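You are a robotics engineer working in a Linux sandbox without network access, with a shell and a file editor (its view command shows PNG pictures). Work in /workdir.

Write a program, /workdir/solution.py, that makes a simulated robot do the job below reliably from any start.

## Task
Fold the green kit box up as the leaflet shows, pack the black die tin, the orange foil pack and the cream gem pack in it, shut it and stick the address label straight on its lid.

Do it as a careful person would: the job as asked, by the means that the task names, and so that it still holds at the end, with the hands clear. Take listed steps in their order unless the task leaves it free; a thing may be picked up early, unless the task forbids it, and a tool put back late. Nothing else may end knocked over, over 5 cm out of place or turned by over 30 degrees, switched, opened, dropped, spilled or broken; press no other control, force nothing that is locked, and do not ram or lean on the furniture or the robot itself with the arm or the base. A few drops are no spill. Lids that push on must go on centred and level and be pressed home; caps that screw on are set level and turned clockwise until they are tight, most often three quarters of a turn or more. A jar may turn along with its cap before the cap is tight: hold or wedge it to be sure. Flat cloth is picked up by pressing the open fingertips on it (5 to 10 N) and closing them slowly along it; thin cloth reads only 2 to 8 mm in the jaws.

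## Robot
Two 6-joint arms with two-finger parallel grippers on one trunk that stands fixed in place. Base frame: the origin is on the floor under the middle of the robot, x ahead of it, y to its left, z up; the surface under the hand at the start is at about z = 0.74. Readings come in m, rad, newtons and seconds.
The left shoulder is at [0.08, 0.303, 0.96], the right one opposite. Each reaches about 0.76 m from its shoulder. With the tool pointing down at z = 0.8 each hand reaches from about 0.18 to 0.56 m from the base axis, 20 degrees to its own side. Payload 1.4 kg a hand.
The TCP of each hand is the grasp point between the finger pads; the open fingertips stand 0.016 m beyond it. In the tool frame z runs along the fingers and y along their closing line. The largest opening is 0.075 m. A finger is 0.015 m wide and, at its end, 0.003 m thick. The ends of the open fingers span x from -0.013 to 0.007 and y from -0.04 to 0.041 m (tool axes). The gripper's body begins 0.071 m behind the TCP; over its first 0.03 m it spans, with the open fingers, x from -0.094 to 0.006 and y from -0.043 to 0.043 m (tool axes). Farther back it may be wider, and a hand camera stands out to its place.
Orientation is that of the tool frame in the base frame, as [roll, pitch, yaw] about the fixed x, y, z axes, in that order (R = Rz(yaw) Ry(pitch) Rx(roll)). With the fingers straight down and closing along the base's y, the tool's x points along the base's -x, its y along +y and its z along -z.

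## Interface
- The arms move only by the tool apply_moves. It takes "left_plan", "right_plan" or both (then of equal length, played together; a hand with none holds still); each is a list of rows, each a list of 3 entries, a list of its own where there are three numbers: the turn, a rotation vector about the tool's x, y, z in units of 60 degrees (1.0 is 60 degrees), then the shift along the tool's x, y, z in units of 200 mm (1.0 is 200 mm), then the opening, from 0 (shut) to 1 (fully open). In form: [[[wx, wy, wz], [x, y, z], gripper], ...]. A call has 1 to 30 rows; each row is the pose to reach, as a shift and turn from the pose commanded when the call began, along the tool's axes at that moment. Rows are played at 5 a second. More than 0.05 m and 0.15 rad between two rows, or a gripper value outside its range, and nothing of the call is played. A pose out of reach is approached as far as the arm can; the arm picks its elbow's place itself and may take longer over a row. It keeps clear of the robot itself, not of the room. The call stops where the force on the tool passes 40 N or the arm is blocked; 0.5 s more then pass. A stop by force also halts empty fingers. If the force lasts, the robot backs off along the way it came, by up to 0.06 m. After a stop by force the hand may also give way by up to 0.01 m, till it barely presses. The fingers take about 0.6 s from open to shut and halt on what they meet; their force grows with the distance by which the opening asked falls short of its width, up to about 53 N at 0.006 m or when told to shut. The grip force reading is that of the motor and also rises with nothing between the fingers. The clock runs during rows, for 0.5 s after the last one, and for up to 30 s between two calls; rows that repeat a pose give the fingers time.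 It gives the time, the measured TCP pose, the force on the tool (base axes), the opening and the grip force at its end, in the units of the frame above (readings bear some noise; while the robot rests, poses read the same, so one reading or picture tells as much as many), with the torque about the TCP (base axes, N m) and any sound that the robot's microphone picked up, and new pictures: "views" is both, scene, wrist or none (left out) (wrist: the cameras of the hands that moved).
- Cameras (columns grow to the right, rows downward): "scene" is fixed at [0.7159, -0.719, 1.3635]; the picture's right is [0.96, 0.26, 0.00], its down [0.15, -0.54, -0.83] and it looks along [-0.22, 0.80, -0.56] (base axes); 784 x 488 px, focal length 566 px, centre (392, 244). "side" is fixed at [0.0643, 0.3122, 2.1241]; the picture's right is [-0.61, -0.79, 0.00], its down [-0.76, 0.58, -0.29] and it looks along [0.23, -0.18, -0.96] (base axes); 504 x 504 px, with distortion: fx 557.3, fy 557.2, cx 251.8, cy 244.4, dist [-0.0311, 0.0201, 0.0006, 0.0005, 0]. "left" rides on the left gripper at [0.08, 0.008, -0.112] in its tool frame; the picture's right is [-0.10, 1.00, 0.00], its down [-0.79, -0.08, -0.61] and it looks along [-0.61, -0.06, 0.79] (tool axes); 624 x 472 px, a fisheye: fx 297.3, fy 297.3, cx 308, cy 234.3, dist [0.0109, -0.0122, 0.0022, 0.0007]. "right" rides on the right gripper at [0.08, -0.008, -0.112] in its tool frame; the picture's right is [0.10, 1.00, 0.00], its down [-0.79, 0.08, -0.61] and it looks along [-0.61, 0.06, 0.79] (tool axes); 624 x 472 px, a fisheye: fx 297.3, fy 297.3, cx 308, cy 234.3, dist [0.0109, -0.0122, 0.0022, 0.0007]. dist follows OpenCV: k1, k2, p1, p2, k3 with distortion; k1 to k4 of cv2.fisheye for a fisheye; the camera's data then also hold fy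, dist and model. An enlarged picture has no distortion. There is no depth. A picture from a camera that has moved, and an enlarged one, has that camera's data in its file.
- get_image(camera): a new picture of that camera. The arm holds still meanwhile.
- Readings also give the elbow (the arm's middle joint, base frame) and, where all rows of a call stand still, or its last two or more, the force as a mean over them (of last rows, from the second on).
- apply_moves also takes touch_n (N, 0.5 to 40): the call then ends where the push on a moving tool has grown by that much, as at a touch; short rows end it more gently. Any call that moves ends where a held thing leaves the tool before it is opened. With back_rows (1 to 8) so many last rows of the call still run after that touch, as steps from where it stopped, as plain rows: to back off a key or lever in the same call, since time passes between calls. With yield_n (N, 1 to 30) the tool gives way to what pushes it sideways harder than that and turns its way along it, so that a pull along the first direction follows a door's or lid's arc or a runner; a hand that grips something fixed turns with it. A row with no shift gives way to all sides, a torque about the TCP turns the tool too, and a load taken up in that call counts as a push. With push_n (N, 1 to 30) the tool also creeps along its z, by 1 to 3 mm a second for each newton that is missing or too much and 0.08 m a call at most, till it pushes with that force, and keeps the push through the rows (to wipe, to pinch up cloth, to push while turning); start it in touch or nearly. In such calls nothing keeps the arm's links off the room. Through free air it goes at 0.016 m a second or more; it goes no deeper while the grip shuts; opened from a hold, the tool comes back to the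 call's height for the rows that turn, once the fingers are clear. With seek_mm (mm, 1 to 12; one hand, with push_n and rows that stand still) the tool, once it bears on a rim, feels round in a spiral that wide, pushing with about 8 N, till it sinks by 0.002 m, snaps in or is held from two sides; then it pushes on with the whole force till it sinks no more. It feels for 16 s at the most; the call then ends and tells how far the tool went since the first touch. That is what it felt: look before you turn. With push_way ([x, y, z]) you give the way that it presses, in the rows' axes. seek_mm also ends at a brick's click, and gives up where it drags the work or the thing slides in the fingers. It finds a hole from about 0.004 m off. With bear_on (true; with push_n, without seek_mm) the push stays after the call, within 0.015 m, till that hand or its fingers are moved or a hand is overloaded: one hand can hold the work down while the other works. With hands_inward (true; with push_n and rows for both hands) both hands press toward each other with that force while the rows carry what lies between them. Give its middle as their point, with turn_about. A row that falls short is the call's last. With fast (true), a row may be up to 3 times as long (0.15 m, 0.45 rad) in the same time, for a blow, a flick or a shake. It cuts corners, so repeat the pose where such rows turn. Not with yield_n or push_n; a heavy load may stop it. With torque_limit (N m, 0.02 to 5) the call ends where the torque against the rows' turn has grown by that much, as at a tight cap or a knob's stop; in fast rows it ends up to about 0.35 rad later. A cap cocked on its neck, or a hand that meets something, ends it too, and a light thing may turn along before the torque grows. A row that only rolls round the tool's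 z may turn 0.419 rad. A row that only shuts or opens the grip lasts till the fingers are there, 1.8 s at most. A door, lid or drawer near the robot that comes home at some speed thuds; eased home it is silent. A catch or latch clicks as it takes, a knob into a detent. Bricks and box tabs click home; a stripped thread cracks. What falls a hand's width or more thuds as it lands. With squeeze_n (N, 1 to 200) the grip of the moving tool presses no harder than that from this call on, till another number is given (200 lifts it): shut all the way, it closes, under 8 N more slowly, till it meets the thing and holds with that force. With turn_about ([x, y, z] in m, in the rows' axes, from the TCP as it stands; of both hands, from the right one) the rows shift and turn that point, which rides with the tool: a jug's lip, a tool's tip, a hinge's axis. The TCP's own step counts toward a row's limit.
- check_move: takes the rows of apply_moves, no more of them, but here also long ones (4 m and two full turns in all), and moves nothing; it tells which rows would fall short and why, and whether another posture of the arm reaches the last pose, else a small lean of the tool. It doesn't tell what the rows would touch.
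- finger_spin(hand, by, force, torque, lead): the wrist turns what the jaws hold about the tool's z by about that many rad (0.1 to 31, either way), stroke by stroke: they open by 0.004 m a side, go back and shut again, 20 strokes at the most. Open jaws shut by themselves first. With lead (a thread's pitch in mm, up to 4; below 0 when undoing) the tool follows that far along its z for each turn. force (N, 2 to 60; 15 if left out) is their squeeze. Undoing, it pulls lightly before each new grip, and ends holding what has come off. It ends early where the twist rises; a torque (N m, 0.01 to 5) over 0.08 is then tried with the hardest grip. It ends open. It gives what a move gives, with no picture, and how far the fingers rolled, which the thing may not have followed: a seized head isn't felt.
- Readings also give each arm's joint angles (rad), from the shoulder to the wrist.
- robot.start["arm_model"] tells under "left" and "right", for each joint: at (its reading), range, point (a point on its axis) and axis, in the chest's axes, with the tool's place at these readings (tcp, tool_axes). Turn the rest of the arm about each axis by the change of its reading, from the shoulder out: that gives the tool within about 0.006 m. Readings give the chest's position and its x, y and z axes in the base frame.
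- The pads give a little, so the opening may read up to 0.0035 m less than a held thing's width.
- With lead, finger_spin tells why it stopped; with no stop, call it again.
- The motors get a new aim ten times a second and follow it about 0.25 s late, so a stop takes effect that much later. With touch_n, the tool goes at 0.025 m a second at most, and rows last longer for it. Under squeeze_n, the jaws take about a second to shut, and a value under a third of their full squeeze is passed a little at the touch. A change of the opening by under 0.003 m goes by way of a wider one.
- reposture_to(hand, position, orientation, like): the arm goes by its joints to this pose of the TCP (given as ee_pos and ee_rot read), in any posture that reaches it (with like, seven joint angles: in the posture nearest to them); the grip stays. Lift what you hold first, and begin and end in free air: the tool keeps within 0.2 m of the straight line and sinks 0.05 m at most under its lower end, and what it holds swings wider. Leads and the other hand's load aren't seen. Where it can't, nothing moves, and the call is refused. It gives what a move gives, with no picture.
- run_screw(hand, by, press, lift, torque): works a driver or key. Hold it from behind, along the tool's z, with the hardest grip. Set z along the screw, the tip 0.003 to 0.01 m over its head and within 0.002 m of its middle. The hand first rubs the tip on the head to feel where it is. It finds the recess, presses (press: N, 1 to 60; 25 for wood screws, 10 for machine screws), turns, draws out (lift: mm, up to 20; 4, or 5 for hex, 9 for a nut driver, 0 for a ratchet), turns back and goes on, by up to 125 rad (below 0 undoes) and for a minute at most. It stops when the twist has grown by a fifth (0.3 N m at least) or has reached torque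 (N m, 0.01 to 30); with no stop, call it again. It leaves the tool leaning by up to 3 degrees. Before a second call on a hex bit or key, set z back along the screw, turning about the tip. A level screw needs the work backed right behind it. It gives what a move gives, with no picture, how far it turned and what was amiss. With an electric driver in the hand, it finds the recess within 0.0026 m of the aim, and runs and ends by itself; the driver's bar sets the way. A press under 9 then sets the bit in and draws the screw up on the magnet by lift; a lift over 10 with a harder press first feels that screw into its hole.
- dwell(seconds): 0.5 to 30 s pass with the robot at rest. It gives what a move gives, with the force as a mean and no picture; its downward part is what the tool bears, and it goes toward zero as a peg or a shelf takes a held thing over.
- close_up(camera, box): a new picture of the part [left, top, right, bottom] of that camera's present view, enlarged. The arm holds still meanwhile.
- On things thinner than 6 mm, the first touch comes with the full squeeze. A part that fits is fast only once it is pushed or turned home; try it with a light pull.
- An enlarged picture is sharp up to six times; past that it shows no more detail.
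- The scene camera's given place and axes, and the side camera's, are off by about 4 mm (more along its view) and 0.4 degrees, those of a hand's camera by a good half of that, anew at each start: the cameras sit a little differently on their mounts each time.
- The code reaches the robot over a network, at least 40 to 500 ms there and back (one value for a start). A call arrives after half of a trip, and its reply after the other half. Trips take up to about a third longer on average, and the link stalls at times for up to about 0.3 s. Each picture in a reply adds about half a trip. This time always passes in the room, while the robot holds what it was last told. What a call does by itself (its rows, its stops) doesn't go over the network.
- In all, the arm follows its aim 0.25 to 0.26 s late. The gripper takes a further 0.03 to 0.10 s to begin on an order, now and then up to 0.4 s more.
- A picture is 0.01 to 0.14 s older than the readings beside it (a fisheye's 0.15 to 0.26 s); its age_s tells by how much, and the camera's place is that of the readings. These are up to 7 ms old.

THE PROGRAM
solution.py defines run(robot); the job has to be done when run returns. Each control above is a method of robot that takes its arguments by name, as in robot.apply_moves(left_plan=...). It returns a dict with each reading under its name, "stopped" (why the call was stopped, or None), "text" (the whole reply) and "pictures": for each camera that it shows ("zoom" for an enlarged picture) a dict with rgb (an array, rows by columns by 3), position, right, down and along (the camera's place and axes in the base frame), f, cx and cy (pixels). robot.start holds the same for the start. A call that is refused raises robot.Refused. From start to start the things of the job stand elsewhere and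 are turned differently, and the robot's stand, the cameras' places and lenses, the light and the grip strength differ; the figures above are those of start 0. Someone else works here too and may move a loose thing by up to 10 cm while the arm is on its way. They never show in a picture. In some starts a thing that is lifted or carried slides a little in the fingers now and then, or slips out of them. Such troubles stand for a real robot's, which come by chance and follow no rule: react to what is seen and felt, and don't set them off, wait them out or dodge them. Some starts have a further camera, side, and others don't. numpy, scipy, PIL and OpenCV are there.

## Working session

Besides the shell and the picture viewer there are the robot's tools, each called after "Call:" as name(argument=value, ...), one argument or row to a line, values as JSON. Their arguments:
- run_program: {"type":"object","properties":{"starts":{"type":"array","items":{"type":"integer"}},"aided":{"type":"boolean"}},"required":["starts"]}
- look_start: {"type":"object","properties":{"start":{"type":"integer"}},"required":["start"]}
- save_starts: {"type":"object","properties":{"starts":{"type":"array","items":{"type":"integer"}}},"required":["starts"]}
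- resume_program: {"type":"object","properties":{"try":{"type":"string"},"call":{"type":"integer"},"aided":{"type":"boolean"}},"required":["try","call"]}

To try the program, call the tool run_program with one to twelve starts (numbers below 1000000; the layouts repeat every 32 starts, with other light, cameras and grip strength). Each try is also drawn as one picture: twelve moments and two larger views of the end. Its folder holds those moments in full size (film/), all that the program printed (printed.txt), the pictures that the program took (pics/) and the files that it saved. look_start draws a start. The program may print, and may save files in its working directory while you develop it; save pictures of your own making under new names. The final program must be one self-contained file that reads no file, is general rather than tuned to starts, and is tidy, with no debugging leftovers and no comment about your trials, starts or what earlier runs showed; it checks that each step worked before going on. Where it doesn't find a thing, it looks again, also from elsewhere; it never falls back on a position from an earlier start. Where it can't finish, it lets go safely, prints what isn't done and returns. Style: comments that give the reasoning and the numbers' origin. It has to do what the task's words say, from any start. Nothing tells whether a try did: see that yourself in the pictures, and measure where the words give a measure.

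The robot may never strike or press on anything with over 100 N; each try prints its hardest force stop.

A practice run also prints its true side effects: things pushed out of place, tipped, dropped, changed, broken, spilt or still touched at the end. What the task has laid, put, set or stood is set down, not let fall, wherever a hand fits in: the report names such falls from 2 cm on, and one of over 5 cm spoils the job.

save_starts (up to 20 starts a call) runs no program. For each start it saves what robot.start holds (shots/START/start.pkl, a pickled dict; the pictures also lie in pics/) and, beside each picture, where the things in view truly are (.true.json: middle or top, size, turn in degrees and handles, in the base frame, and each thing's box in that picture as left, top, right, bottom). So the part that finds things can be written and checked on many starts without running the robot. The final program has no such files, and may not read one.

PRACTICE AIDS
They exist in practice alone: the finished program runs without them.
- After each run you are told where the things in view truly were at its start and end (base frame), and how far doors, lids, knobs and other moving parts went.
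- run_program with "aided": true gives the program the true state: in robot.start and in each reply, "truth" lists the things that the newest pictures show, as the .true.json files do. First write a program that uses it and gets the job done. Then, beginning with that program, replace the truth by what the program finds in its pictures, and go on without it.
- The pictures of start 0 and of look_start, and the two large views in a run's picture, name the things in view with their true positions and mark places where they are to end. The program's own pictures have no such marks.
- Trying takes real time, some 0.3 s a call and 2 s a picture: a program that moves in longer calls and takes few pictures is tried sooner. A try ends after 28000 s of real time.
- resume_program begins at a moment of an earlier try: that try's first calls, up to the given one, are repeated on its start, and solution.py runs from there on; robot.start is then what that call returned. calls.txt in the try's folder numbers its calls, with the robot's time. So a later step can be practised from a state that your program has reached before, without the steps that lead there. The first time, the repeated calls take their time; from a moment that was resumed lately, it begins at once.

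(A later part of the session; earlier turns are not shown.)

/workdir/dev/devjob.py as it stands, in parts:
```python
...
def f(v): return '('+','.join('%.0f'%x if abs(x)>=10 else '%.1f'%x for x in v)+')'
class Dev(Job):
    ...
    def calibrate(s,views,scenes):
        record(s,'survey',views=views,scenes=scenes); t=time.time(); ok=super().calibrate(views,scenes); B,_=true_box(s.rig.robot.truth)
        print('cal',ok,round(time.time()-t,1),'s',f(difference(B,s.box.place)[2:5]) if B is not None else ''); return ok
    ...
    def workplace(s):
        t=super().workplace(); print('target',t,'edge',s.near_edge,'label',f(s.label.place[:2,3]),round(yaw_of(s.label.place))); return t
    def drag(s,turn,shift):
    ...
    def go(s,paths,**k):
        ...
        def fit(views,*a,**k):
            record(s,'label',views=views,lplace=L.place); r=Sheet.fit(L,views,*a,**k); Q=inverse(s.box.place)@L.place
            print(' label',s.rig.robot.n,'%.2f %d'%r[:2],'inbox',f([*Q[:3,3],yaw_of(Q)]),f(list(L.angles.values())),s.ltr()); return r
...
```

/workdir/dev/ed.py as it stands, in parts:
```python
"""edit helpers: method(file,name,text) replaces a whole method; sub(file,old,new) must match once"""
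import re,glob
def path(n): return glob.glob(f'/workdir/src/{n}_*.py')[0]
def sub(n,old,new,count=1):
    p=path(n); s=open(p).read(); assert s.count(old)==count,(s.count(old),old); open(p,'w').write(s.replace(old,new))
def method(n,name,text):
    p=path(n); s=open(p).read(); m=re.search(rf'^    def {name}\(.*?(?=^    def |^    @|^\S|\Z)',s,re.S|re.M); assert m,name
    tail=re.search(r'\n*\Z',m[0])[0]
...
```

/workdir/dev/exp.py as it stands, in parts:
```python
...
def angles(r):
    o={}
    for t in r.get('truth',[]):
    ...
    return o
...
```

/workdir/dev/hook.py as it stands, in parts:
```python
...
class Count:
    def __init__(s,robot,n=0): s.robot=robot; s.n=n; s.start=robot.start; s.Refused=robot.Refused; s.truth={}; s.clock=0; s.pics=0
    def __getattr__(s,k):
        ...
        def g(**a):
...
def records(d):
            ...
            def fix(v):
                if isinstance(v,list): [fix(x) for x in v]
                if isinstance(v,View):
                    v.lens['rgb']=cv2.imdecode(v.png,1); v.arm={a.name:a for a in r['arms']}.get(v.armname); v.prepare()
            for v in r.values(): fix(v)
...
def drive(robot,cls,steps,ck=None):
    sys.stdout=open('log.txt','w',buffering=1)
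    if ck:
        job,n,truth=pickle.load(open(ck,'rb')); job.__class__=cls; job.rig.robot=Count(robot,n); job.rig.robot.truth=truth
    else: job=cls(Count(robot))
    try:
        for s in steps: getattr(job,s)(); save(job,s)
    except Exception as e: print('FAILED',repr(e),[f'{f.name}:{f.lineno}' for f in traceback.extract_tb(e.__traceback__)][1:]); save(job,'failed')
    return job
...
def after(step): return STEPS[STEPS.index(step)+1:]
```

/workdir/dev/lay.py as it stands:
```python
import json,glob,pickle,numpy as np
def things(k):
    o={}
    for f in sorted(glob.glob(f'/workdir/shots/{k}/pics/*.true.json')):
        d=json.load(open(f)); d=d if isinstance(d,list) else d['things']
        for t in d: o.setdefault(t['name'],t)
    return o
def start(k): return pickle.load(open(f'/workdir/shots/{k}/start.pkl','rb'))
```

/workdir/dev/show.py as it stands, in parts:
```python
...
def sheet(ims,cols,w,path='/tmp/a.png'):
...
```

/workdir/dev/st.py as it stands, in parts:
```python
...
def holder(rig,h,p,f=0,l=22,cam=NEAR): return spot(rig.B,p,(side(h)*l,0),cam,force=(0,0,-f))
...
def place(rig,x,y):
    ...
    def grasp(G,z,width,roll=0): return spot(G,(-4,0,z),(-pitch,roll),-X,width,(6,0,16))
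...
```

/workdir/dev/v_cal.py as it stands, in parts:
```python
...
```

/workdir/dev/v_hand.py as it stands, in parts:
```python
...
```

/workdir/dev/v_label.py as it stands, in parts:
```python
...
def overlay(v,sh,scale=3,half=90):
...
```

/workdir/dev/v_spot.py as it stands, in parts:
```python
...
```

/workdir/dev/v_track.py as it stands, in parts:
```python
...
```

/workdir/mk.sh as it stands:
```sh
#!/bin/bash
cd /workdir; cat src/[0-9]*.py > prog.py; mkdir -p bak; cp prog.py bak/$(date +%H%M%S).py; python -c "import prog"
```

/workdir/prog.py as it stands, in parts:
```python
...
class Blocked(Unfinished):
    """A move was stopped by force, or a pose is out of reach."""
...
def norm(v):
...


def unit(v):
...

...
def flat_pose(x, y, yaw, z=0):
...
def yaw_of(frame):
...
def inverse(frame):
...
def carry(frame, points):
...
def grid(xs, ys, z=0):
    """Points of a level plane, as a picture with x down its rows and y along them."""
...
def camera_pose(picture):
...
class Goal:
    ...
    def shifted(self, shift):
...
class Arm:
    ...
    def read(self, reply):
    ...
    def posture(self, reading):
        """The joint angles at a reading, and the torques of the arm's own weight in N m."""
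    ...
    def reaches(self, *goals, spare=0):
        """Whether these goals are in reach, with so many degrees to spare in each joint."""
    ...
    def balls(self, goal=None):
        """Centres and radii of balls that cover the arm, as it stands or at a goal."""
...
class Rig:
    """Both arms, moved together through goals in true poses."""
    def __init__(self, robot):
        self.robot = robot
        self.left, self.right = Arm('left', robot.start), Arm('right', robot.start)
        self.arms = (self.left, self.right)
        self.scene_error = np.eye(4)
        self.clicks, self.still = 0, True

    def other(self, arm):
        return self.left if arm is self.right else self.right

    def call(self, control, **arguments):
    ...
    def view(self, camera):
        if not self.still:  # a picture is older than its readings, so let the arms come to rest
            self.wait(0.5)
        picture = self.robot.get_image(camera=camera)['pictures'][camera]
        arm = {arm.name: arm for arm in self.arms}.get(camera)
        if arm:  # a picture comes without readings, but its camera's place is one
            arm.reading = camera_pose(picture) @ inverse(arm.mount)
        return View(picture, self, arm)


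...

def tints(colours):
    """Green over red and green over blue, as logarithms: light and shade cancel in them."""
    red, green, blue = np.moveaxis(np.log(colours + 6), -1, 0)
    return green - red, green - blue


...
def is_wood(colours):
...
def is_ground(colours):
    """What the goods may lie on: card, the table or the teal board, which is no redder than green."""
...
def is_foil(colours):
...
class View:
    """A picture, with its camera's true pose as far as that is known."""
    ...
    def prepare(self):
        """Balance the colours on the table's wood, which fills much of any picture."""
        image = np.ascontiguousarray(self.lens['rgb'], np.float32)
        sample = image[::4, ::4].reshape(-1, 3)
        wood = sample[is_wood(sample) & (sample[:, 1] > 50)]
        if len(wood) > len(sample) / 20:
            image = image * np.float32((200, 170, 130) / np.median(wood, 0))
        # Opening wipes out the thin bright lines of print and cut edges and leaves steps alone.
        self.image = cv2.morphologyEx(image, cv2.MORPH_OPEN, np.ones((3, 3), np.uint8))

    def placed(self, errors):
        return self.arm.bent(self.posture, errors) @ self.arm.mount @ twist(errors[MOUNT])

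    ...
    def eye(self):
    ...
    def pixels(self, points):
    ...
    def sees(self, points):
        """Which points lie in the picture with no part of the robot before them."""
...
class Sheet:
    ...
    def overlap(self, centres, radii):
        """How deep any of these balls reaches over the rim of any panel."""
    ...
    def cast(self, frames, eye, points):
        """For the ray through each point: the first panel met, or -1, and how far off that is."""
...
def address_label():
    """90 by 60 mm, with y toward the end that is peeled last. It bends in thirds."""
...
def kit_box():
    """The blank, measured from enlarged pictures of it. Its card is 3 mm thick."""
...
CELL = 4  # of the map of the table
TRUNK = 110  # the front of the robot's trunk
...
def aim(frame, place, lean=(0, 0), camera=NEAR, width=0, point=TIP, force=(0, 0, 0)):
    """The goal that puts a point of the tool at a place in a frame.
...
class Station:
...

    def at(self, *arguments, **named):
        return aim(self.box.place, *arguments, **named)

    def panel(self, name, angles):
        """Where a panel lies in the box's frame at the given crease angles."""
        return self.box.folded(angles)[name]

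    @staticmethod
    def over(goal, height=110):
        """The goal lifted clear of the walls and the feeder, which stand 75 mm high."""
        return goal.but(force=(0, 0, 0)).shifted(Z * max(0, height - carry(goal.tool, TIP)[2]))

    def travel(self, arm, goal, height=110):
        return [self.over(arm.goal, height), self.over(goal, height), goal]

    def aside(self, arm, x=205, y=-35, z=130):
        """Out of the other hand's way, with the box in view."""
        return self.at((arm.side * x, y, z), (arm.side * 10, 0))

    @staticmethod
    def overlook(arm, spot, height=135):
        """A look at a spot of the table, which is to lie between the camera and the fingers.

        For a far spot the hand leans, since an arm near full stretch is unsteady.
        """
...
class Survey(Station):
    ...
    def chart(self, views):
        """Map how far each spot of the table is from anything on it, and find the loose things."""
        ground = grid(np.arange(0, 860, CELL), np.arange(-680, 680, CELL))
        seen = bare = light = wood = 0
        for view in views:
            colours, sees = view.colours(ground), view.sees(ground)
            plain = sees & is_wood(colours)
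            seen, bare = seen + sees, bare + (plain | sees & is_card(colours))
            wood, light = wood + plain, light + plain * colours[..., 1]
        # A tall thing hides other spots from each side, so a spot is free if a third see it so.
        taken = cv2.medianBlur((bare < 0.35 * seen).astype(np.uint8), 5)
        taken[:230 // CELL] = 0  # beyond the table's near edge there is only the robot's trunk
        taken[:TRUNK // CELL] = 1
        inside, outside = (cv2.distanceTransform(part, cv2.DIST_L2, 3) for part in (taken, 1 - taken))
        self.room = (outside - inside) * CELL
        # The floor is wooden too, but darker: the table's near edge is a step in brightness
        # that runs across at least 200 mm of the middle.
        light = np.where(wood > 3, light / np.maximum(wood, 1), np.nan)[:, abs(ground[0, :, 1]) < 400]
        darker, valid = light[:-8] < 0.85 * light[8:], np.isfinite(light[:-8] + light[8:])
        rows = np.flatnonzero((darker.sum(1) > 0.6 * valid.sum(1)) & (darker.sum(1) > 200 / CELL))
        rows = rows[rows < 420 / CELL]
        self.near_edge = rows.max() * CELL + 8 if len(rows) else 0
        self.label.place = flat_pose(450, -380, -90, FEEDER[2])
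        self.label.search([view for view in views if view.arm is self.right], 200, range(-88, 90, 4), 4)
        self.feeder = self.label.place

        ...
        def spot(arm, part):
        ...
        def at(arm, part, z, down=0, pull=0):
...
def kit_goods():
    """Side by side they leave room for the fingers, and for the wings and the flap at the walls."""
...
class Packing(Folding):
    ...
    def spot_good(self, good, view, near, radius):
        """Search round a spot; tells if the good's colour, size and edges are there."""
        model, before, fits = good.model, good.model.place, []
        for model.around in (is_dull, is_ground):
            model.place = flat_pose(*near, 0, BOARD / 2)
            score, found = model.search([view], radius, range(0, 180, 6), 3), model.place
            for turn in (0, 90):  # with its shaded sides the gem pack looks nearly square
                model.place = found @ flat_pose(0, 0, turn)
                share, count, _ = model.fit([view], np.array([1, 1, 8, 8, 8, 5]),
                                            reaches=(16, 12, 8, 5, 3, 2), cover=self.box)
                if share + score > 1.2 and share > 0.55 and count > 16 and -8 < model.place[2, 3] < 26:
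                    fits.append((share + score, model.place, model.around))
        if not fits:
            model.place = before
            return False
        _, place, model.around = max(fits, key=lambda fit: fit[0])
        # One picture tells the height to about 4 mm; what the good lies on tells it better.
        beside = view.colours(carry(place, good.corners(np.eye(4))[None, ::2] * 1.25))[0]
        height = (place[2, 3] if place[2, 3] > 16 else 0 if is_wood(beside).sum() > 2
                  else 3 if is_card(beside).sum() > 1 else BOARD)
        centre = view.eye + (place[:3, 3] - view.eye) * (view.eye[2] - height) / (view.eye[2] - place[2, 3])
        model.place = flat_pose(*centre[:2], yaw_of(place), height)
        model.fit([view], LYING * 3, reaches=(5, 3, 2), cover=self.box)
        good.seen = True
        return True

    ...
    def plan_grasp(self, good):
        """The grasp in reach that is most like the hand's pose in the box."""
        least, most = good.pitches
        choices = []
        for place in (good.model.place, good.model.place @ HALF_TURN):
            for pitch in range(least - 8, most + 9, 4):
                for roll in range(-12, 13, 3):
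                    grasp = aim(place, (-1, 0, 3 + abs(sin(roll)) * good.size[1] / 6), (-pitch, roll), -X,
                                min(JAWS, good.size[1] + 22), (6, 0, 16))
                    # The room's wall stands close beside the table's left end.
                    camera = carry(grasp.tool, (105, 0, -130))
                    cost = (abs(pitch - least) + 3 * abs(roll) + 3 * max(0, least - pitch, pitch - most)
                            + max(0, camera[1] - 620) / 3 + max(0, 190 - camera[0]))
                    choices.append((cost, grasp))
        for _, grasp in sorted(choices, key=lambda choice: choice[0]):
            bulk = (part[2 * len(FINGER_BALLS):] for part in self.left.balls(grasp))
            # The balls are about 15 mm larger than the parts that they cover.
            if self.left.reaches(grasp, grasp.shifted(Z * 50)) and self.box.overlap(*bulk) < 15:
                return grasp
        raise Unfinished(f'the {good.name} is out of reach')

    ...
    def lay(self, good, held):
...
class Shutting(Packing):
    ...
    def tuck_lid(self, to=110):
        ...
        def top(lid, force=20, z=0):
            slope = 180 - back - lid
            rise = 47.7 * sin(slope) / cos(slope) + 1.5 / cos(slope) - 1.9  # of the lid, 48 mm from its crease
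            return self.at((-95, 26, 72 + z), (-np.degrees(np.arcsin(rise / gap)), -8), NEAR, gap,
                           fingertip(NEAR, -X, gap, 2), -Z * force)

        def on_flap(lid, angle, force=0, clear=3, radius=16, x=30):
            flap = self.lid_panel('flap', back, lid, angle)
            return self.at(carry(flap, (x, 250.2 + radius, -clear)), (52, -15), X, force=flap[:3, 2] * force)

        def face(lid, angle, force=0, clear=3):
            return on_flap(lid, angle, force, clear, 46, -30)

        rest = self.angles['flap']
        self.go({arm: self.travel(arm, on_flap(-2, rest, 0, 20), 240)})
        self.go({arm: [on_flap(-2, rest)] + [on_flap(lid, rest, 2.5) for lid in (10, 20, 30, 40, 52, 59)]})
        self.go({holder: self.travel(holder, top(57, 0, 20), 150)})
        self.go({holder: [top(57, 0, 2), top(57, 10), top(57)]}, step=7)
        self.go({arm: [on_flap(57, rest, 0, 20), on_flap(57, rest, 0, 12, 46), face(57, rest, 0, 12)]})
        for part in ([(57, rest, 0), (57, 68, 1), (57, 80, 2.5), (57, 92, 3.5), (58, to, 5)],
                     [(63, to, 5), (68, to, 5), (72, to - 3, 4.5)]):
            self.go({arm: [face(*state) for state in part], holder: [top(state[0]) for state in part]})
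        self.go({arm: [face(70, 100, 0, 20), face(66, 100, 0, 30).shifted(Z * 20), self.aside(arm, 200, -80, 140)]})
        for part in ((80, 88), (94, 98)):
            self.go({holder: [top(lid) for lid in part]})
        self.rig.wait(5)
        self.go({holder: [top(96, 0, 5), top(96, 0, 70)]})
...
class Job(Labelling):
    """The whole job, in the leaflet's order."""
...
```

View /tmp/a.png

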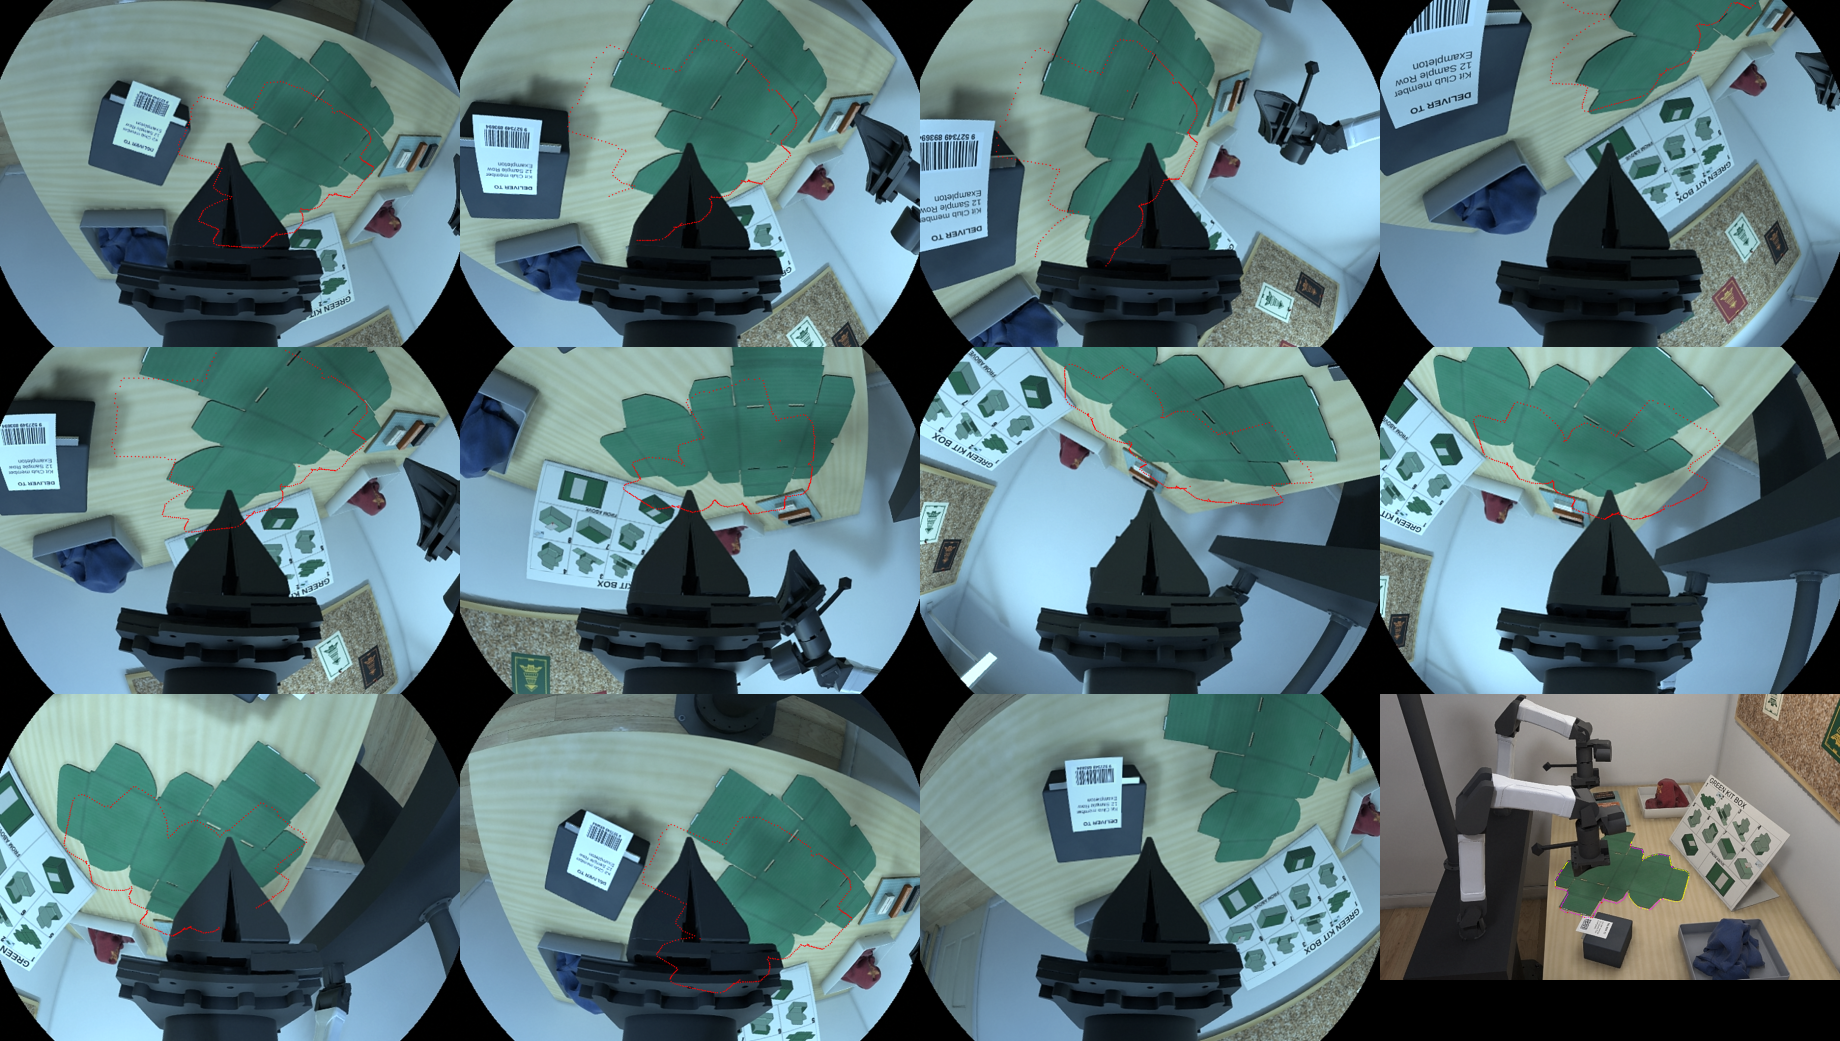

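```bash
cd /workdir; cat > /tmp/e.py <<'EOF'
import sys; sys.path.insert(0,'dev')
from ed import *
method(3,'__init__','''
    def __init__(self, picture, rig, arm, gains):
        self.lens, self.arm, self.gains = picture, arm, gains
        self.prepare()
        self.given = camera_pose(picture)
        if arm:
            self.posture = arm.posture(arm.reading)
            self.camera = self.placed(arm.errors)
        else:
            self.camera = self.given @ rig.scene_error
        self.doubt = np.repeat([0.15, 0.7], 3)  # what is left after the arms are measured
        self.balls = [np.concatenate(part) for part in zip(*(a.balls() for a in rig.arms))]
''')
sub(3,"""        image = np.ascontiguousarray(self.lens['rgb'], np.float32)
""","""        image = np.ascontiguousarray(self.lens['rgb'] * self.gains, np.float32)
""")
sub(3,"np.float32((200, 170, 130) / np.median(wood, 0))","np.float32(WOOD / np.median(wood, 0))")
sub(3,"""    def placed(self, errors):""",'''    def cast(self):
        """The gains that undo the camera's colour cast: on the table, the reddest half is bare wood."""
        ground = grid(np.arange(340, 640, 6), np.arange(-560, 560, 6))
        column, row = self.pixels(ground[self.sees(ground)])
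        colours = self.lens['rgb'][row.astype(int), column.astype(int)]
        gains = WOOD / np.median(colours[colours[:, 0] >= np.median(colours[:, 0])], 0)
        return gains / gains[1]

    def placed(self, errors):''')
sub(3,"def tints(colours):","WOOD = np.array([200, 170, 130])  # all pictures are balanced so that the table has this colour\n\n\ndef tints(colours):")
sub(2,"""        self.clicks, self.still = 0, True
""","""        self.clicks, self.still = 0, True
        self.carriers = {'left': self.left, 'right': self.right, 'scene': None}
        self.gains = {camera: View(robot.start['pictures'][camera], self, arm, 1).cast()
                      for camera, arm in self.carriers.items()}
""")
sub(2,"        arm = {arm.name: arm for arm in self.arms}.get(camera)\n","        arm = self.carriers[camera]\n")
sub(2,"return View(picture, self, arm)","return View(picture, self, arm, self.gains[camera])")
s=open('dev/hook.py').read()
s=s.replace("v.arm={a.name:a for a in r['arms']}.get(v.armname); v.prepare()","v.arm={a.name:a for a in r['arms']}.get(v.armname); v.gains=getattr(v,'gains',None) if hasattr(v,'gains') else GAINS.setdefault((d,v.armname),v.cast()); v.prepare()")
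s=s.replace("REC=[]","GAINS={}")
s=s.replace("job.rig.robot.truth=truth\n","job.rig.robot.truth=truth; upgrade(job)\n")
s+='''
def upgrade(job):
    r=job.rig; r.carriers={'left':r.left,'right':r.right,'scene':None}
    if not hasattr(r,'gains'): r.gains=dict.fromkeys(r.carriers,np.ones(3))
    new=kit_box(); new.place=job.box.place; new.angles=job.angles; job.box=new
    new=address_label(); new.place=job.label.place; job.label=new
'''
open('dev/hook.py','w').write(s)
EOF
python /tmp/e.py && ./mk.sh; cat > /tmp/t.py <<'EOF'
import sys; sys.path[:0]=['/workdir','/workdir/dev']
from hook import *
import lay
class R: pass
for k in range(20):
    r=R(); r.start=lay.start(k); g=Rig(r); o=[]
    for c,a in g.carriers.items():
        v=View(r.start['pictures'][c],g,a,g.gains[c]); im=v.lens['rgb']*v.gains; s=im[::4,::4].reshape(-1,3); w=s[is_wood(s)&(s[:,1]>50)]; m=WOOD/np.median(w,0)
        o.append('%.2f %.2f (%.2f %.2f)'%(*g.gains[c][::2],*(m/m[1])[::2]))
    print(k,' | '.join(o))
EOF
python /tmp/t.py;  python dev/v_cal.py runs/088_start7 2>&1 | tail; python dev/v_spot.py runs/088_start6
```

```text
0 0.96 1.01 (0.99 1.03) | 1.01 1.00 (0.98 0.97) | 0.98 0.97 (0.99 1.06)
1 1.01 0.95 (1.01 0.97) | 1.03 0.99 (0.99 0.97) | 0.97 1.01 (1.00 1.01)
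2 1.01 0.95 (1.00 1.00) | 1.07 0.91 (1.00 0.99) | 1.03 0.94 (0.99 1.01)
3 1.04 0.94 (0.99 1.03) | 1.02 0.96 (0.99 1.02) | 1.11 0.92 (0.99 1.02)
4 1.02 0.98 (1.00 1.04) | 1.00 0.97 (1.00 1.02) | 0.99 0.92 (1.01 1.05)
5 1.01 1.02 (0.99 1.02) | 1.02 0.98 (0.98 1.04) | 0.99 1.01 (0.99 1.06)
6 0.99 1.04 (1.00 1.00) | 0.97 1.05 (1.02 0.99) | 1.00 1.04 (1.00 1.01)
7 1.04 0.94 (0.99 1.03) | 1.40 0.80 (1.00 1.04) | 1.04 0.93 (0.98 1.05)
8 0.95 0.96 (0.99 1.06) | 1.02 0.93 (0.99 1.06) | 1.04 0.97 (0.96 1.01)
9 0.99 1.00 (1.00 1.02) | 1.01 1.01 (1.00 0.99) | 0.95 1.03 (1.00 1.02)
10 1.03 0.98 (0.99 1.04) | 1.02 0.99 (0.99 1.01) | 0.99 1.02 (0.97 1.02)
11 1.04 0.94 (0.99 1.00) | 1.02 0.94 (0.99 1.00) | 1.05 0.94 (1.00 1.00)
12 0.99 0.95 (1.00 1.05) | 1.01 0.95 (0.98 1.00) | 1.09 0.90 (0.97 1.04)
13 0.99 0.94 (0.99 1.05) | 1.06 0.95 (1.00 0.99) | 1.06 0.94 (0.99 1.02)
14 1.00 1.01 (1.00 1.02) | 1.03 0.99 (1.00 1.02) | 1.10 0.95 (0.99 1.03)
15 1.02 0.91 (0.97 1.03) | 1.00 0.96 (0.98 0.98) | 1.05 0.97 (1.00 1.01)
16 1.08 0.90 (1.00 1.01) | 1.02 0.84 (1.04 1.03) | 1.07 0.91 (0.96 1.01)
17 0.99 0.93 (1.01 1.04) | 1.02 0.93 (1.00 1.06) | 0.99 0.96 (0.99 1.01)
18 1.07 0.92 (0.99 1.06) | 1.04 0.94 (1.00 0.99) | 1.03 0.96 (0.96 1.03)
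19 0.97 1.03 (1.00 1.01) | 0.97 1.02 (1.00 1.01) | 0.97 1.01 (0.99 1.04)
  File "/workdir/dev/hook.py", line 42, in fix
    v.lens['rgb']=cv2.imdecode(v.png,1); v.arm={a.name:a for a in r['arms']}.get(v.armname); v.gains=getattr(v,'gains',None) if hasattr(v,'gains') else GAINS.setdefault((d,v.armname),v.cast()); v.prepare()
                                                                                                                                                                                       ~~~~~~^^
  File "/workdir/prog.py", line 516, in cast
    column, row = self.pixels(ground[self.sees(ground)])
                                     ~~~~~~~~~^^^^^^^^
  File "/workdir/prog.py", line 550, in sees
    height, width = self.image.shape[:2]
                    ^^^^^^^^^^
AttributeError: 'View' object has no attribute 'image'Traceback (most recent call last):
  File "/workdir/dev/v_spot.py", line 9, in <module>
    for r in records(d):
             ~~~~~~~^^^
  File "/workdir/dev/hook.py", line 43, in records
    for v in r.values(): fix(v)
                         ~~~^^^
  File "/workdir/dev/hook.py", line 40, in fix
    if isinstance(v,list): [fix(x) for x in v]
                            ~~~^^^
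  File "/workdir/dev/hook.py", line 42, in fix
    v.lens['rgb']=cv2.imdecode(v.png,1); v.arm={a.name:a for a in r['arms']}.get(v.armname); v.gains=getattr(v,'gains',None) if hasattr(v,'gains') else GAINS.setdefault((d,v.armname),v.cast()); v.prepare()
                                                                                                                                                                                       ~~~~~~^^
  File "/workdir/prog.py", line 516, in cast
    column, row = self.pixels(ground[self.sees(ground)])
                                     ~~~~~~~~~^^^^^^^^
  File "/workdir/prog.py", line 550, in sees
    height, width = self.image.shape[:2]
                    ^^^^^^^^^^
AttributeError: 'View' object has no attribute 'image'
```

```bash
cd /workdir; sed -i "s/height, width = self.image.shape\[:2\]/height, width = self.lens['rgb'].shape[:2]/; s/the reddest half is bare wood/the reddest third is bare wood/; s/colours\[:, 0\] >= np.median(colours\[:, 0\])\]/colours[:, 0] >= np.percentile(colours[:, 0], 67)]/" src/3_see.py; ./mk.sh; python /tmp/t.py | awk '{for(i=1;i<=NF;i++) if($i~/\(/){a=substr($i,2);b=$(i+1)+0; if(a<0.96||a>1.04||b<0.95||b>1.07) print $1,a,b}}' | tr '\n' ';';  python dev/v_cal.py runs/088_start7 2>&1 | tail; python dev/v_spot.py runs/088_start6 2>&1 | tail; grep -n "^  ! 377" runs/088_start6/log.txt | cut -c1-300; ls runs/088_start6/pics | tail -6
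```

```text
8 0.94 1.01;16 0.95 1.01;18 0.95 1.03;  adjust 22 0.76
  adjust 22 0.69
runs/088_start7 True (0.4,-5.2,1.3)
346 die  True (463,335,9.0) s0.74 0.61/34 0.16/9 s0.76 0.82/46 0.27/15 0.77/43
349 die  True (467,334,9.0) s0.75 0.82/46 0.04/2 s0.77 0.88/49 0.04/2 0.88/49
349 foil True (378,367,9.0) s0.60 0.91/48 0.04/2 s0.62 1.00/53 0.02/1 1.00/53
367 die  True (374,-40,3.0) s0.58 0.88/49 0.15/7 s0.58 0.77/43 0.04/2 0.57/32
370 foil True (376,368,9.0) s0.58 0.56/22 0.00/0 s0.59 0.62/24 0.03/1 0.56/22
373 foil False  s0.81 0.50/27 0.00/0 s0.79 0.50/27 0.04/2
373 gem  True (295,398,9.0) s0.67 1.00/30 0.57/16 s0.69 0.97/29 0.57/16 1.00/30
376 foil False  s0.18 0.78/7 0.00/0 s0.20 0.78/7 0.00/0
198:  ! 377 ['the left forearm leant on something, up to 28 N', 'stopped in row 9 (left hand): the arm was blocked (forearm on something outside); the commanded pose is now the measured one']
409_left.json
409_left.png
412_left.json
412_left.png
415_left.json
415_left.png
```

```bash
cd /workdir; cat > /tmp/t.py <<'EOF'
import sys; sys.path[:0]=['/workdir','/workdir/dev']
from v_track import *
G={g.name:g for g in kit_goods()}; ims=[]
for r in records('runs/088_start6'):
    if r['tag']=='good' and r['n'] in(370,373):
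        v=r['views'][0]; m=G['foil pack'].model; m.place=flat_pose(377,368,-110,9); m.fit([v],LYING*4,reaches=(8,5,3,2))
        x,y=map(int,v.pixels(m.place[:3,3])); a=v.image.clip(0,255).astype(np.uint8); c=a.copy(); c[is_ground(v.image)]=(255,0,255); c[is_foil(v.image)]//=2
        o=overlay(v,[m],k=1)
        ims+=[i[max(0,y-70):y+70,x-90:x+90] for i in(o,c[...,::-1])]
ims+=[cv2.imread('runs/088_start6/film/'+sorted(os.listdir('runs/088_start6/film'))[-1])]
sheet(ims,3,520)
EOF
python /tmp/t.py
```

```text
(no output)
```

View /tmp/a.png

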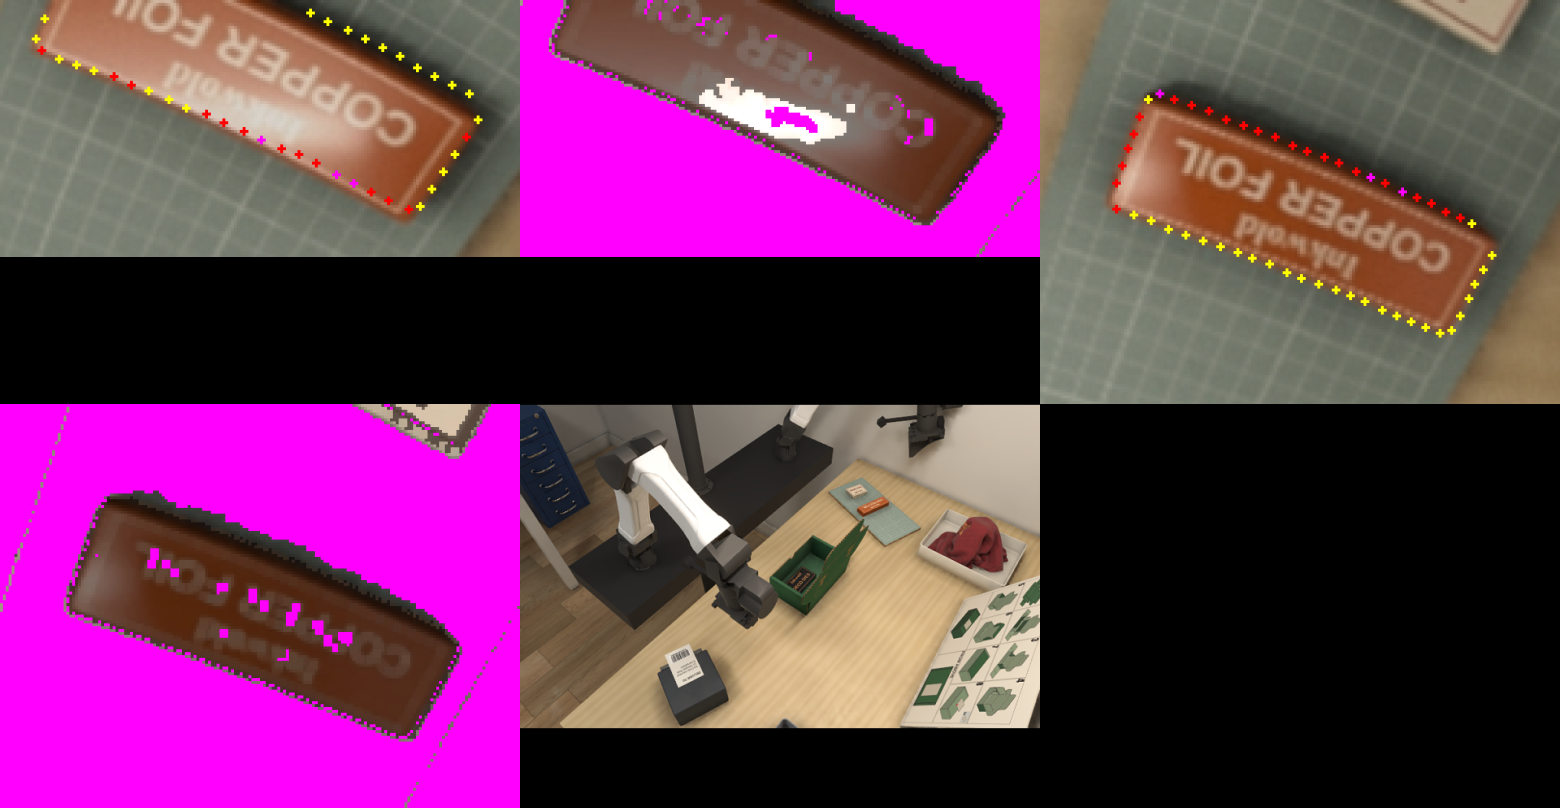

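```bash
cd /workdir; cat > /tmp/t.py <<'EOF'
import sys; sys.path[:0]=['/workdir','/workdir/dev']
from hook import *
import lay
class R: pass
ims=[]
for k in range(20):
    r=R(); r.start=lay.start(k); g=Rig(r); v=View(r.start['pictures']['scene'],g,None,g.gains['scene'])
    G=grid(np.arange(300,640,4),np.arange(300,1000,4)); c=v.colours(G); w=is_wood(c)&v.sees(G)&(c[...,1]>110)
    ends=[G[0,np.flatnonzero(w[a:a+28].mean(0)>0.5).max(),1] if (w[a:a+28].mean(0)>0.5).any() else 0 for a in(0,28,56)]
    T=lay.things(k); P=np.array([T[n]['centre'][:2] for n in('black die tin','orange foil pack','cream gem pack')])*1000
    print(k,ends,'goods',P.astype(int).tolist(),round(T['black die tin']['yaw']))
    ims.append(np.ascontiguousarray(c.clip(0,255).astype(np.uint8)[...,::-1]))
from show import sheet
sheet(ims,5,350)
EOF
python /tmp/t.py | sed 's/np.float64//g'
```

```text
0 [(788.0), (792.0), (792.0)] goods [[539, 431], [446, 447], [357, 462]] -96
1 [(704.0), (704.0), (704.0)] goods [[514, 440], [422, 463], [335, 485]] -100
2 [(552.0), (556.0), (552.0)] goods [[471, 256], [421, 337], [374, 414]] -145
3 [0, (500.0), (568.0)] goods [[471, 326], [378, 305], [290, 285]] -73
4 [(560.0), 0, (348.0)] goods [[392, 430], [432, 344], [469, 262]] 28
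5 [(628.0), (628.0), (568.0)] goods [[506, 355], [411, 351], [321, 347]] -84
6 [(592.0), (592.0), (592.0)] goods [[462, 328], [374, 364], [291, 398]] -108
7 [(320.0), (700.0), (700.0)] goods [[474, 564], [482, 470], [489, 380]] 8
8 [0, 0, 0] goods [[440, 419], [435, 324], [430, 234]] 1
9 [(708.0), (708.0), (704.0)] goods [[322, 524], [325, 429], [328, 339]] 5
10 [(688.0), (688.0), (688.0)] goods [[295, 526], [379, 480], [458, 437]] 65
11 [0, (336.0), (628.0)] goods [[473, 474], [412, 401], [354, 332]] -36
12 [(676.0), (676.0), (676.0)] goods [[517, 478], [431, 437], [349, 399]] -61
13 [(684.0), (684.0), (684.0)] goods [[251, 459], [343, 438], [431, 418]] 81
14 [0, (604.0), (636.0)] goods [[284, 405], [378, 389], [467, 374]] 84
15 [(644.0), (644.0), (644.0)] goods [[413, 359], [505, 379], [593, 399]] 106
16 [(732.0), (624.0), (720.0)] goods [[313, 606], [388, 548], [460, 493]] 56
17 [0, (300.0), (632.0)] goods [[473, 554], [459, 460], [445, 371]] -5
18 [(356.0), 0, (472.0)] goods [[440, 338], [394, 421], [351, 500]] -147
19 [(600.0), (600.0), (600.0)] goods [[357, 341], [451, 332], [541, 323]] 88
```

View /tmp/a.png

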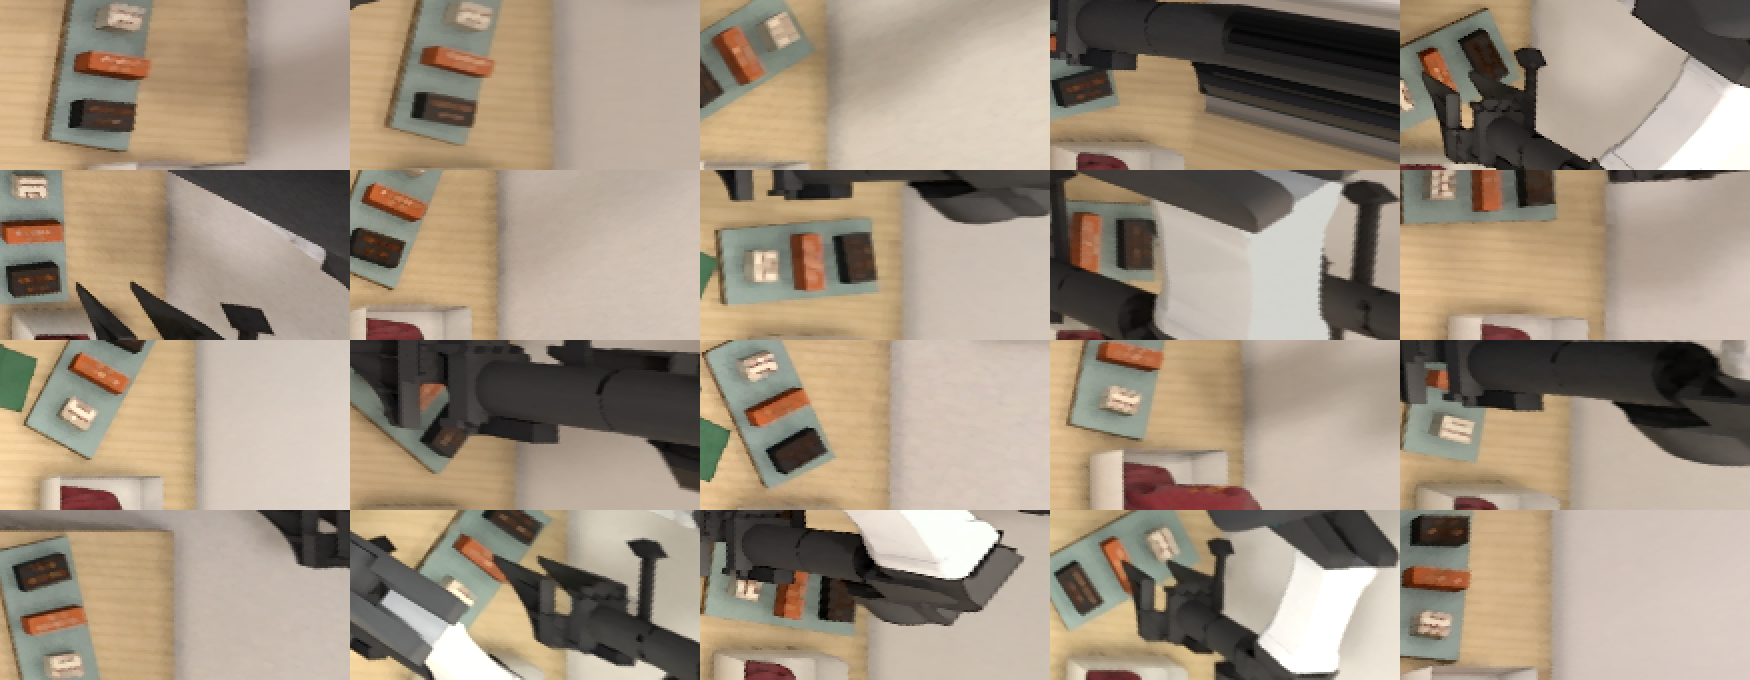

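```bash
cd /workdir; cat > /tmp/e.py <<'EOF'
import sys; sys.path.insert(0,'dev')
from ed import *
sub(4,'''    @staticmethod
    def overlook(arm, spot, height=135):
        """A look at a spot of the table, which is to lie between the camera and the fingers.

        For a far spot the hand leans, since an arm near full stretch is unsteady.
        """
        way = np.r_[spot[:2], 0] - arm.foot
        out, lean = unit(way), np.interp(norm(way), (320, 520), (0, 30))
        return aim(np.eye(4), arm.foot + out * min(norm(way) + 60, 370 + 3 * lean) + Z * height, -out[:2] * lean, -out)
''','''    def clears_wall(self, arm, goal):
        centres, radii = arm.balls(goal)
        return (centres[:, 1] + radii).max() < self.wall

    def overlook(self, arm, spot, height=135):
        """A look at a spot of the table, which is to lie between the camera and the fingers.

        For a far spot the hand leans, since an arm near full stretch is unsteady.
        """
        way = np.r_[spot[:2], 0] - arm.foot
        out, lean = unit(way), np.interp(norm(way), (320, 520), (0, 30))
        for far in np.arange(min(norm(way) + 60, 370 + 3 * lean), 200, -15):
            goal = aim(np.eye(4), arm.foot + out * far + Z * height, -out[:2] * lean, -out)
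            if self.clears_wall(arm, goal):
                return goal
            lean = min(30, lean + 5)
        return self.aside(arm)
''')
sub(4,"ground = grid(np.arange(0, 860, CELL), np.arange(-680, 680, CELL))","ground = grid(np.arange(0, 860, CELL), np.arange(-680, 860, CELL))")
sub(4,"""        # The floor is wooden too, but darker""","""        # The room's wall stands at the table's left end.
        strip = slice(340 // CELL, 560 // CELL)
        self.wall = ground[0, wood[strip].sum(0) > 0.3 * seen[strip].sum(0), 1].max()
        # The floor is wooden too, but darker""")
sub(6,"""                    # The room's wall stands close beside the table's left end.
                    camera = carry(grasp.tool, (105, 0, -130))
                    cost = (abs(pitch - least) + 3 * abs(roll) + 3 * max(0, least - pitch, pitch - most)
                            + max(0, camera[1] - 620) / 3 + max(0, 190 - camera[0]))
""","""                    camera = carry(grasp.tool, (105, 0, -130))  # is to stay 80 mm from the trunk
                    cost = (abs(pitch - least) + 3 * abs(roll) + 3 * max(0, least - pitch, pitch - most)
                            + max(0, TRUNK + 80 - camera[0]))
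""")
sub(6,"""            if self.left.reaches(grasp, grasp.shifted(Z * 50)) and self.box.overlap(*bulk) < 15:
""","""            if (self.left.reaches(grasp, grasp.shifted(Z * 50)) and self.box.overlap(*bulk) < 15
                    and self.clears_wall(self.left, grasp)):
""")
sub(6,"share + score > 1.2 and share > 0.55 and count > 16","share + score > 1.15 and min(share, score) > 0.4 and count > 16")
sub(7,"""            return self.at((-95, 26, 72 + z),""","""            return self.at((along, 26, 72 + z),""")
sub(7,"""        rest = self.angles['flap']
        self.go({arm: self.travel(arm, on_flap(-2, rest, 0, 20), 240)})
        self.go({arm: [on_flap(-2, rest)] + [on_flap(lid, rest, 2.5) for lid in (10, 20, 30, 40, 52, 59)]})
        self.go({holder: self.travel(holder, top(57, 0, 20), 150)})
        self.go({holder: [top(57, 0, 2), top(57, 10), top(57)]}, step=7)
""","""        rest, along = np.clip(self.angles['flap'], 35, 70), -93
        start = min(self.angles['lid'] + self.angles['back wall'] - back - 3, 55)
        self.go({arm: self.travel(arm, on_flap(start, rest, 0, 20), 240)})
        self.go({arm: [on_flap(start, rest)] + [on_flap(lid, rest, 2.5) for lid in np.linspace(start, 59, 7)[1:]]})
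        self.go({holder: self.travel(holder, top(57, 0, 20), 150)})
        for _ in range(3):  # the wall's top is 7 mm wide, and a push in free air would swing the tip off it
            self.go({holder: [top(57, 0, 3), top(57, 0, -2)]}, step=6, rest=1)
            self.go({holder: [top(57, 10), top(57)]})
            off = carry(inverse(self.box.place) @ holder.tool, holder.goal.point) - (along, 26, 72)
            if off[2] > -7:
                break
            self.go({holder: [top(57, 0, 20)]})
            along += 3 if off[0] < -6 else -3
        else:
            raise Blocked('the left hand finds no hold on the side wall')
""")
s=open('dev/devjob.py').read()
s=s.replace("'edge',s.near_edge,","'edge',s.near_edge,'wall',s.wall,"); open('dev/devjob.py','w').write(s)
s=open('dev/hook.py').read()
s+="    if not hasattr(job,'wall'): job.wall=590\n"; open('dev/hook.py','w').write(s)
EOF
python /tmp/e.py && ./mk.sh; cat > /tmp/t.py <<'EOF'
import sys; sys.path[:0]=['/workdir','/workdir/dev']
from v_track import *
for d in sys.argv[1:]:
    r=next(records(d)); j=Job.__new__(Job); j.box=kit_box(); j.label=address_label(); j.angles=j.box.angles; j.rig=Rig.__new__(Rig); j.rig.arms=j.left,j.right=r['arms']
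    j.calibrate(r['views'],r['scenes']); j.chart(r['views']); print(d,j.wall,j.near_edge,j.workplace(),f(j.feeder[:2,3]),round(yaw_of(j.feeder)))
EOF
python /tmp/t.py runs/082_start[23] runs/088_start[1467]; python dev/v_spot.py runs/088_start4 | cut -c1-100;  python dev/v_spot.py runs/082_start2 | cut -c1-100
cat > solution.py <<'EOF'
import sys; sys.path[:0]=['/workdir','/workdir/dev']
from devjob import *
def run(robot): drive(robot,Dev,after('prepare_lid'),'/workdir/runs/088_start4/failed.pkl')
EOF
```

```text
runs/082_start2 540.0 232 [375. -65.   0.] (470,-452) -50
runs/082_start3 600.0 172 [375. -20.   0.] (394,-392) -90
runs/088_start1 704.0 244 [390. 120.   0.] (422,-292) -98
runs/088_start4 536.0 188 [385. -60.   0.] (374,-496) -78
runs/088_start6 588.0 196 [390. -10.   0.] (338,-428) -114
runs/088_start7 696.0 244 [380.  90.   0.] (390,-272) -114
323 die  True (394,437,9.0) s0.70 0.91/40 0.23/10 s0.66 0.59/26 0.07/4 0.82/36
323 foil True (431,350,9.0) s0.64 0.98/53 0.00/0 s0.63 0.59/32 0.04/2 0.91/49
323 gem  True (467,267,9.0) s0.70 0.79/30 0.45/17 s0.80 0.58/22 0.45/17 0.92/35
326 die  True (404,410,9.0) s0.79 0.80/45 0.02/1 s0.68 0.71/40 0.18/10 0.57/31
326 foil True (430,351,9.0) s0.64 0.87/47 0.11/6 s0.60 0.57/31 0.13/7 0.81/44
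329 die  True (405,411,9.0) s0.86 0.61/34 0.04/2 s0.76 0.68/38 0.02/1 0.43/24
329 foil True (431,351,9.0) s0.65 0.92/46 0.17/9 s0.61 0.51/25 0.09/5 0.92/46
346 die  True (370,-51,3.0) s0.61 0.89/50 0.02/1 s0.61 0.77/43 0.28/15 0.71/40
349 foil True (430,350,9.0) s0.53 0.89/48 0.07/4 s0.53 0.57/31 0.13/7 0.89/48
352 foil True (431,350,9.0) s0.77 0.85/46 0.00/0 s0.72 0.65/35 0.09/5 0.89/48
352 gem  True (467,267,9.0) s0.52 0.82/31 0.37/14 s0.58 0.50/19 0.47/18 0.82/31
369 die  True (363,-52,3.0) s0.61 0.88/49 0.17/9 s0.60 0.86/48 0.09/5 0.55/31
369 foil True (421,-51,3.0) s0.75 0.72/39 0.06/3 s0.67 0.56/30 0.12/5 0.69/37
372 gem  True (467,267,9.0) s0.71 0.82/31 0.45/17 s0.78 0.63/24 0.42/16 0.97/37
375 gem  True (466,267,9.0) s0.78 1.00/38 0.42/16 s0.78 0.74/28 0.13/5 1.00/38
393 foil True (422,-52,3.0) s0.76 0.63/34 0.00/0 s0.65 0.50/27 0.07/3 0.70/38
393 gem  False  s0.33 0.92/23 0.73/16 s0.38 0.24/9 0.16/6
358 die  True (462,251,9.0) s0.67 0.61/34 0.02/1 s0.59 0.48/27 0.18/10 0.61/34
358 foil True (410,343,9.0) s0.60 0.96/44 0.00/0 s0.56 0.49/23 0.02/1 0.96/44
358 gem  True (367,421,9.0) s0.62 0.71/17 0.53/16 s0.58 0.71/17 0.53/16 0.71/17
361 die  True (458,261,9.0) s0.71 0.64/36 0.02/1 s0.72 0.52/29 0.04/2 0.59/33
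361 foil True (410,344,9.0) s0.51 0.87/47 0.04/2 s0.64 0.93/50 0.02/1 0.93/50
378 die  True (357,-51,3.0) s0.52 0.70/39 0.20/9 s0.52 0.59/33 0.20/9 0.52/29
383 die  True (360,-51,3.0) s0.51 1.00/51 0.04/2 s0.56 0.54/20 0.36/10 0.78/35
386 foil True (410,344,9.0) s0.54 0.98/45 0.00/0 s0.52 0.59/27 0.00/0 0.98/45
386 gem  True (366,421,9.0) s0.60 0.71/17 0.57/16 s0.57 0.71/17 0.57/16 0.71/17
389 foil True (410,344,9.0) s0.72 0.67/36 0.00/0 s0.71 0.61/33 0.06/3 0.54/29
389 gem  True (366,423,9.0) s0.82 0.87/33 0.42/16 s0.86 0.66/25 0.39/15 0.87/33
406 foil True (409,-46,3.0) s0.74 0.61/33 0.03/1 s0.68 0.28/15 0.14/5 0.56/30
409 gem  True (367,421,9.0) s0.60 0.71/17 0.57/16 s0.57 0.71/17 0.57/16 0.71/17
412 gem  True (364,422,9.0) s0.94 0.97/37 0.42/16 s0.93 0.97/37 0.42/16 0.79/30
421 gem  True (362,418,9.0) s0.85 1.00/38 0.42/16 s0.83 0.53/20 0.34/13 0.61/23
424 gem  True (361,419,9.0) s0.90 1.00/38 0.42/16 s0.88 0.97/37 0.42/16 0.79/30
433 gem  True (358,417,9.0) s0.90 1.00/38 0.42/16 s0.86 0.53/20 0.42/16 0.50/19
436 gem  True (357,417,9.0) s0.87 1.00/38 0.42/16 s0.88 1.00/38 0.42/16 0.82/31
445 gem  True (355,415,9.0) s0.89 1.00/38 0.42/16 s0.85 0.74/28 0.45/17 0.50/19
448 gem  True (354,415,9.0) s0.90 0.97/37 0.39/15 s0.89 0.97/37 0.39/15 0.76/29
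457 gem  True (351,414,9.0) s0.88 1.00/38 0.08/3 s0.86 0.53/20 0.42/16 0.50/19
```

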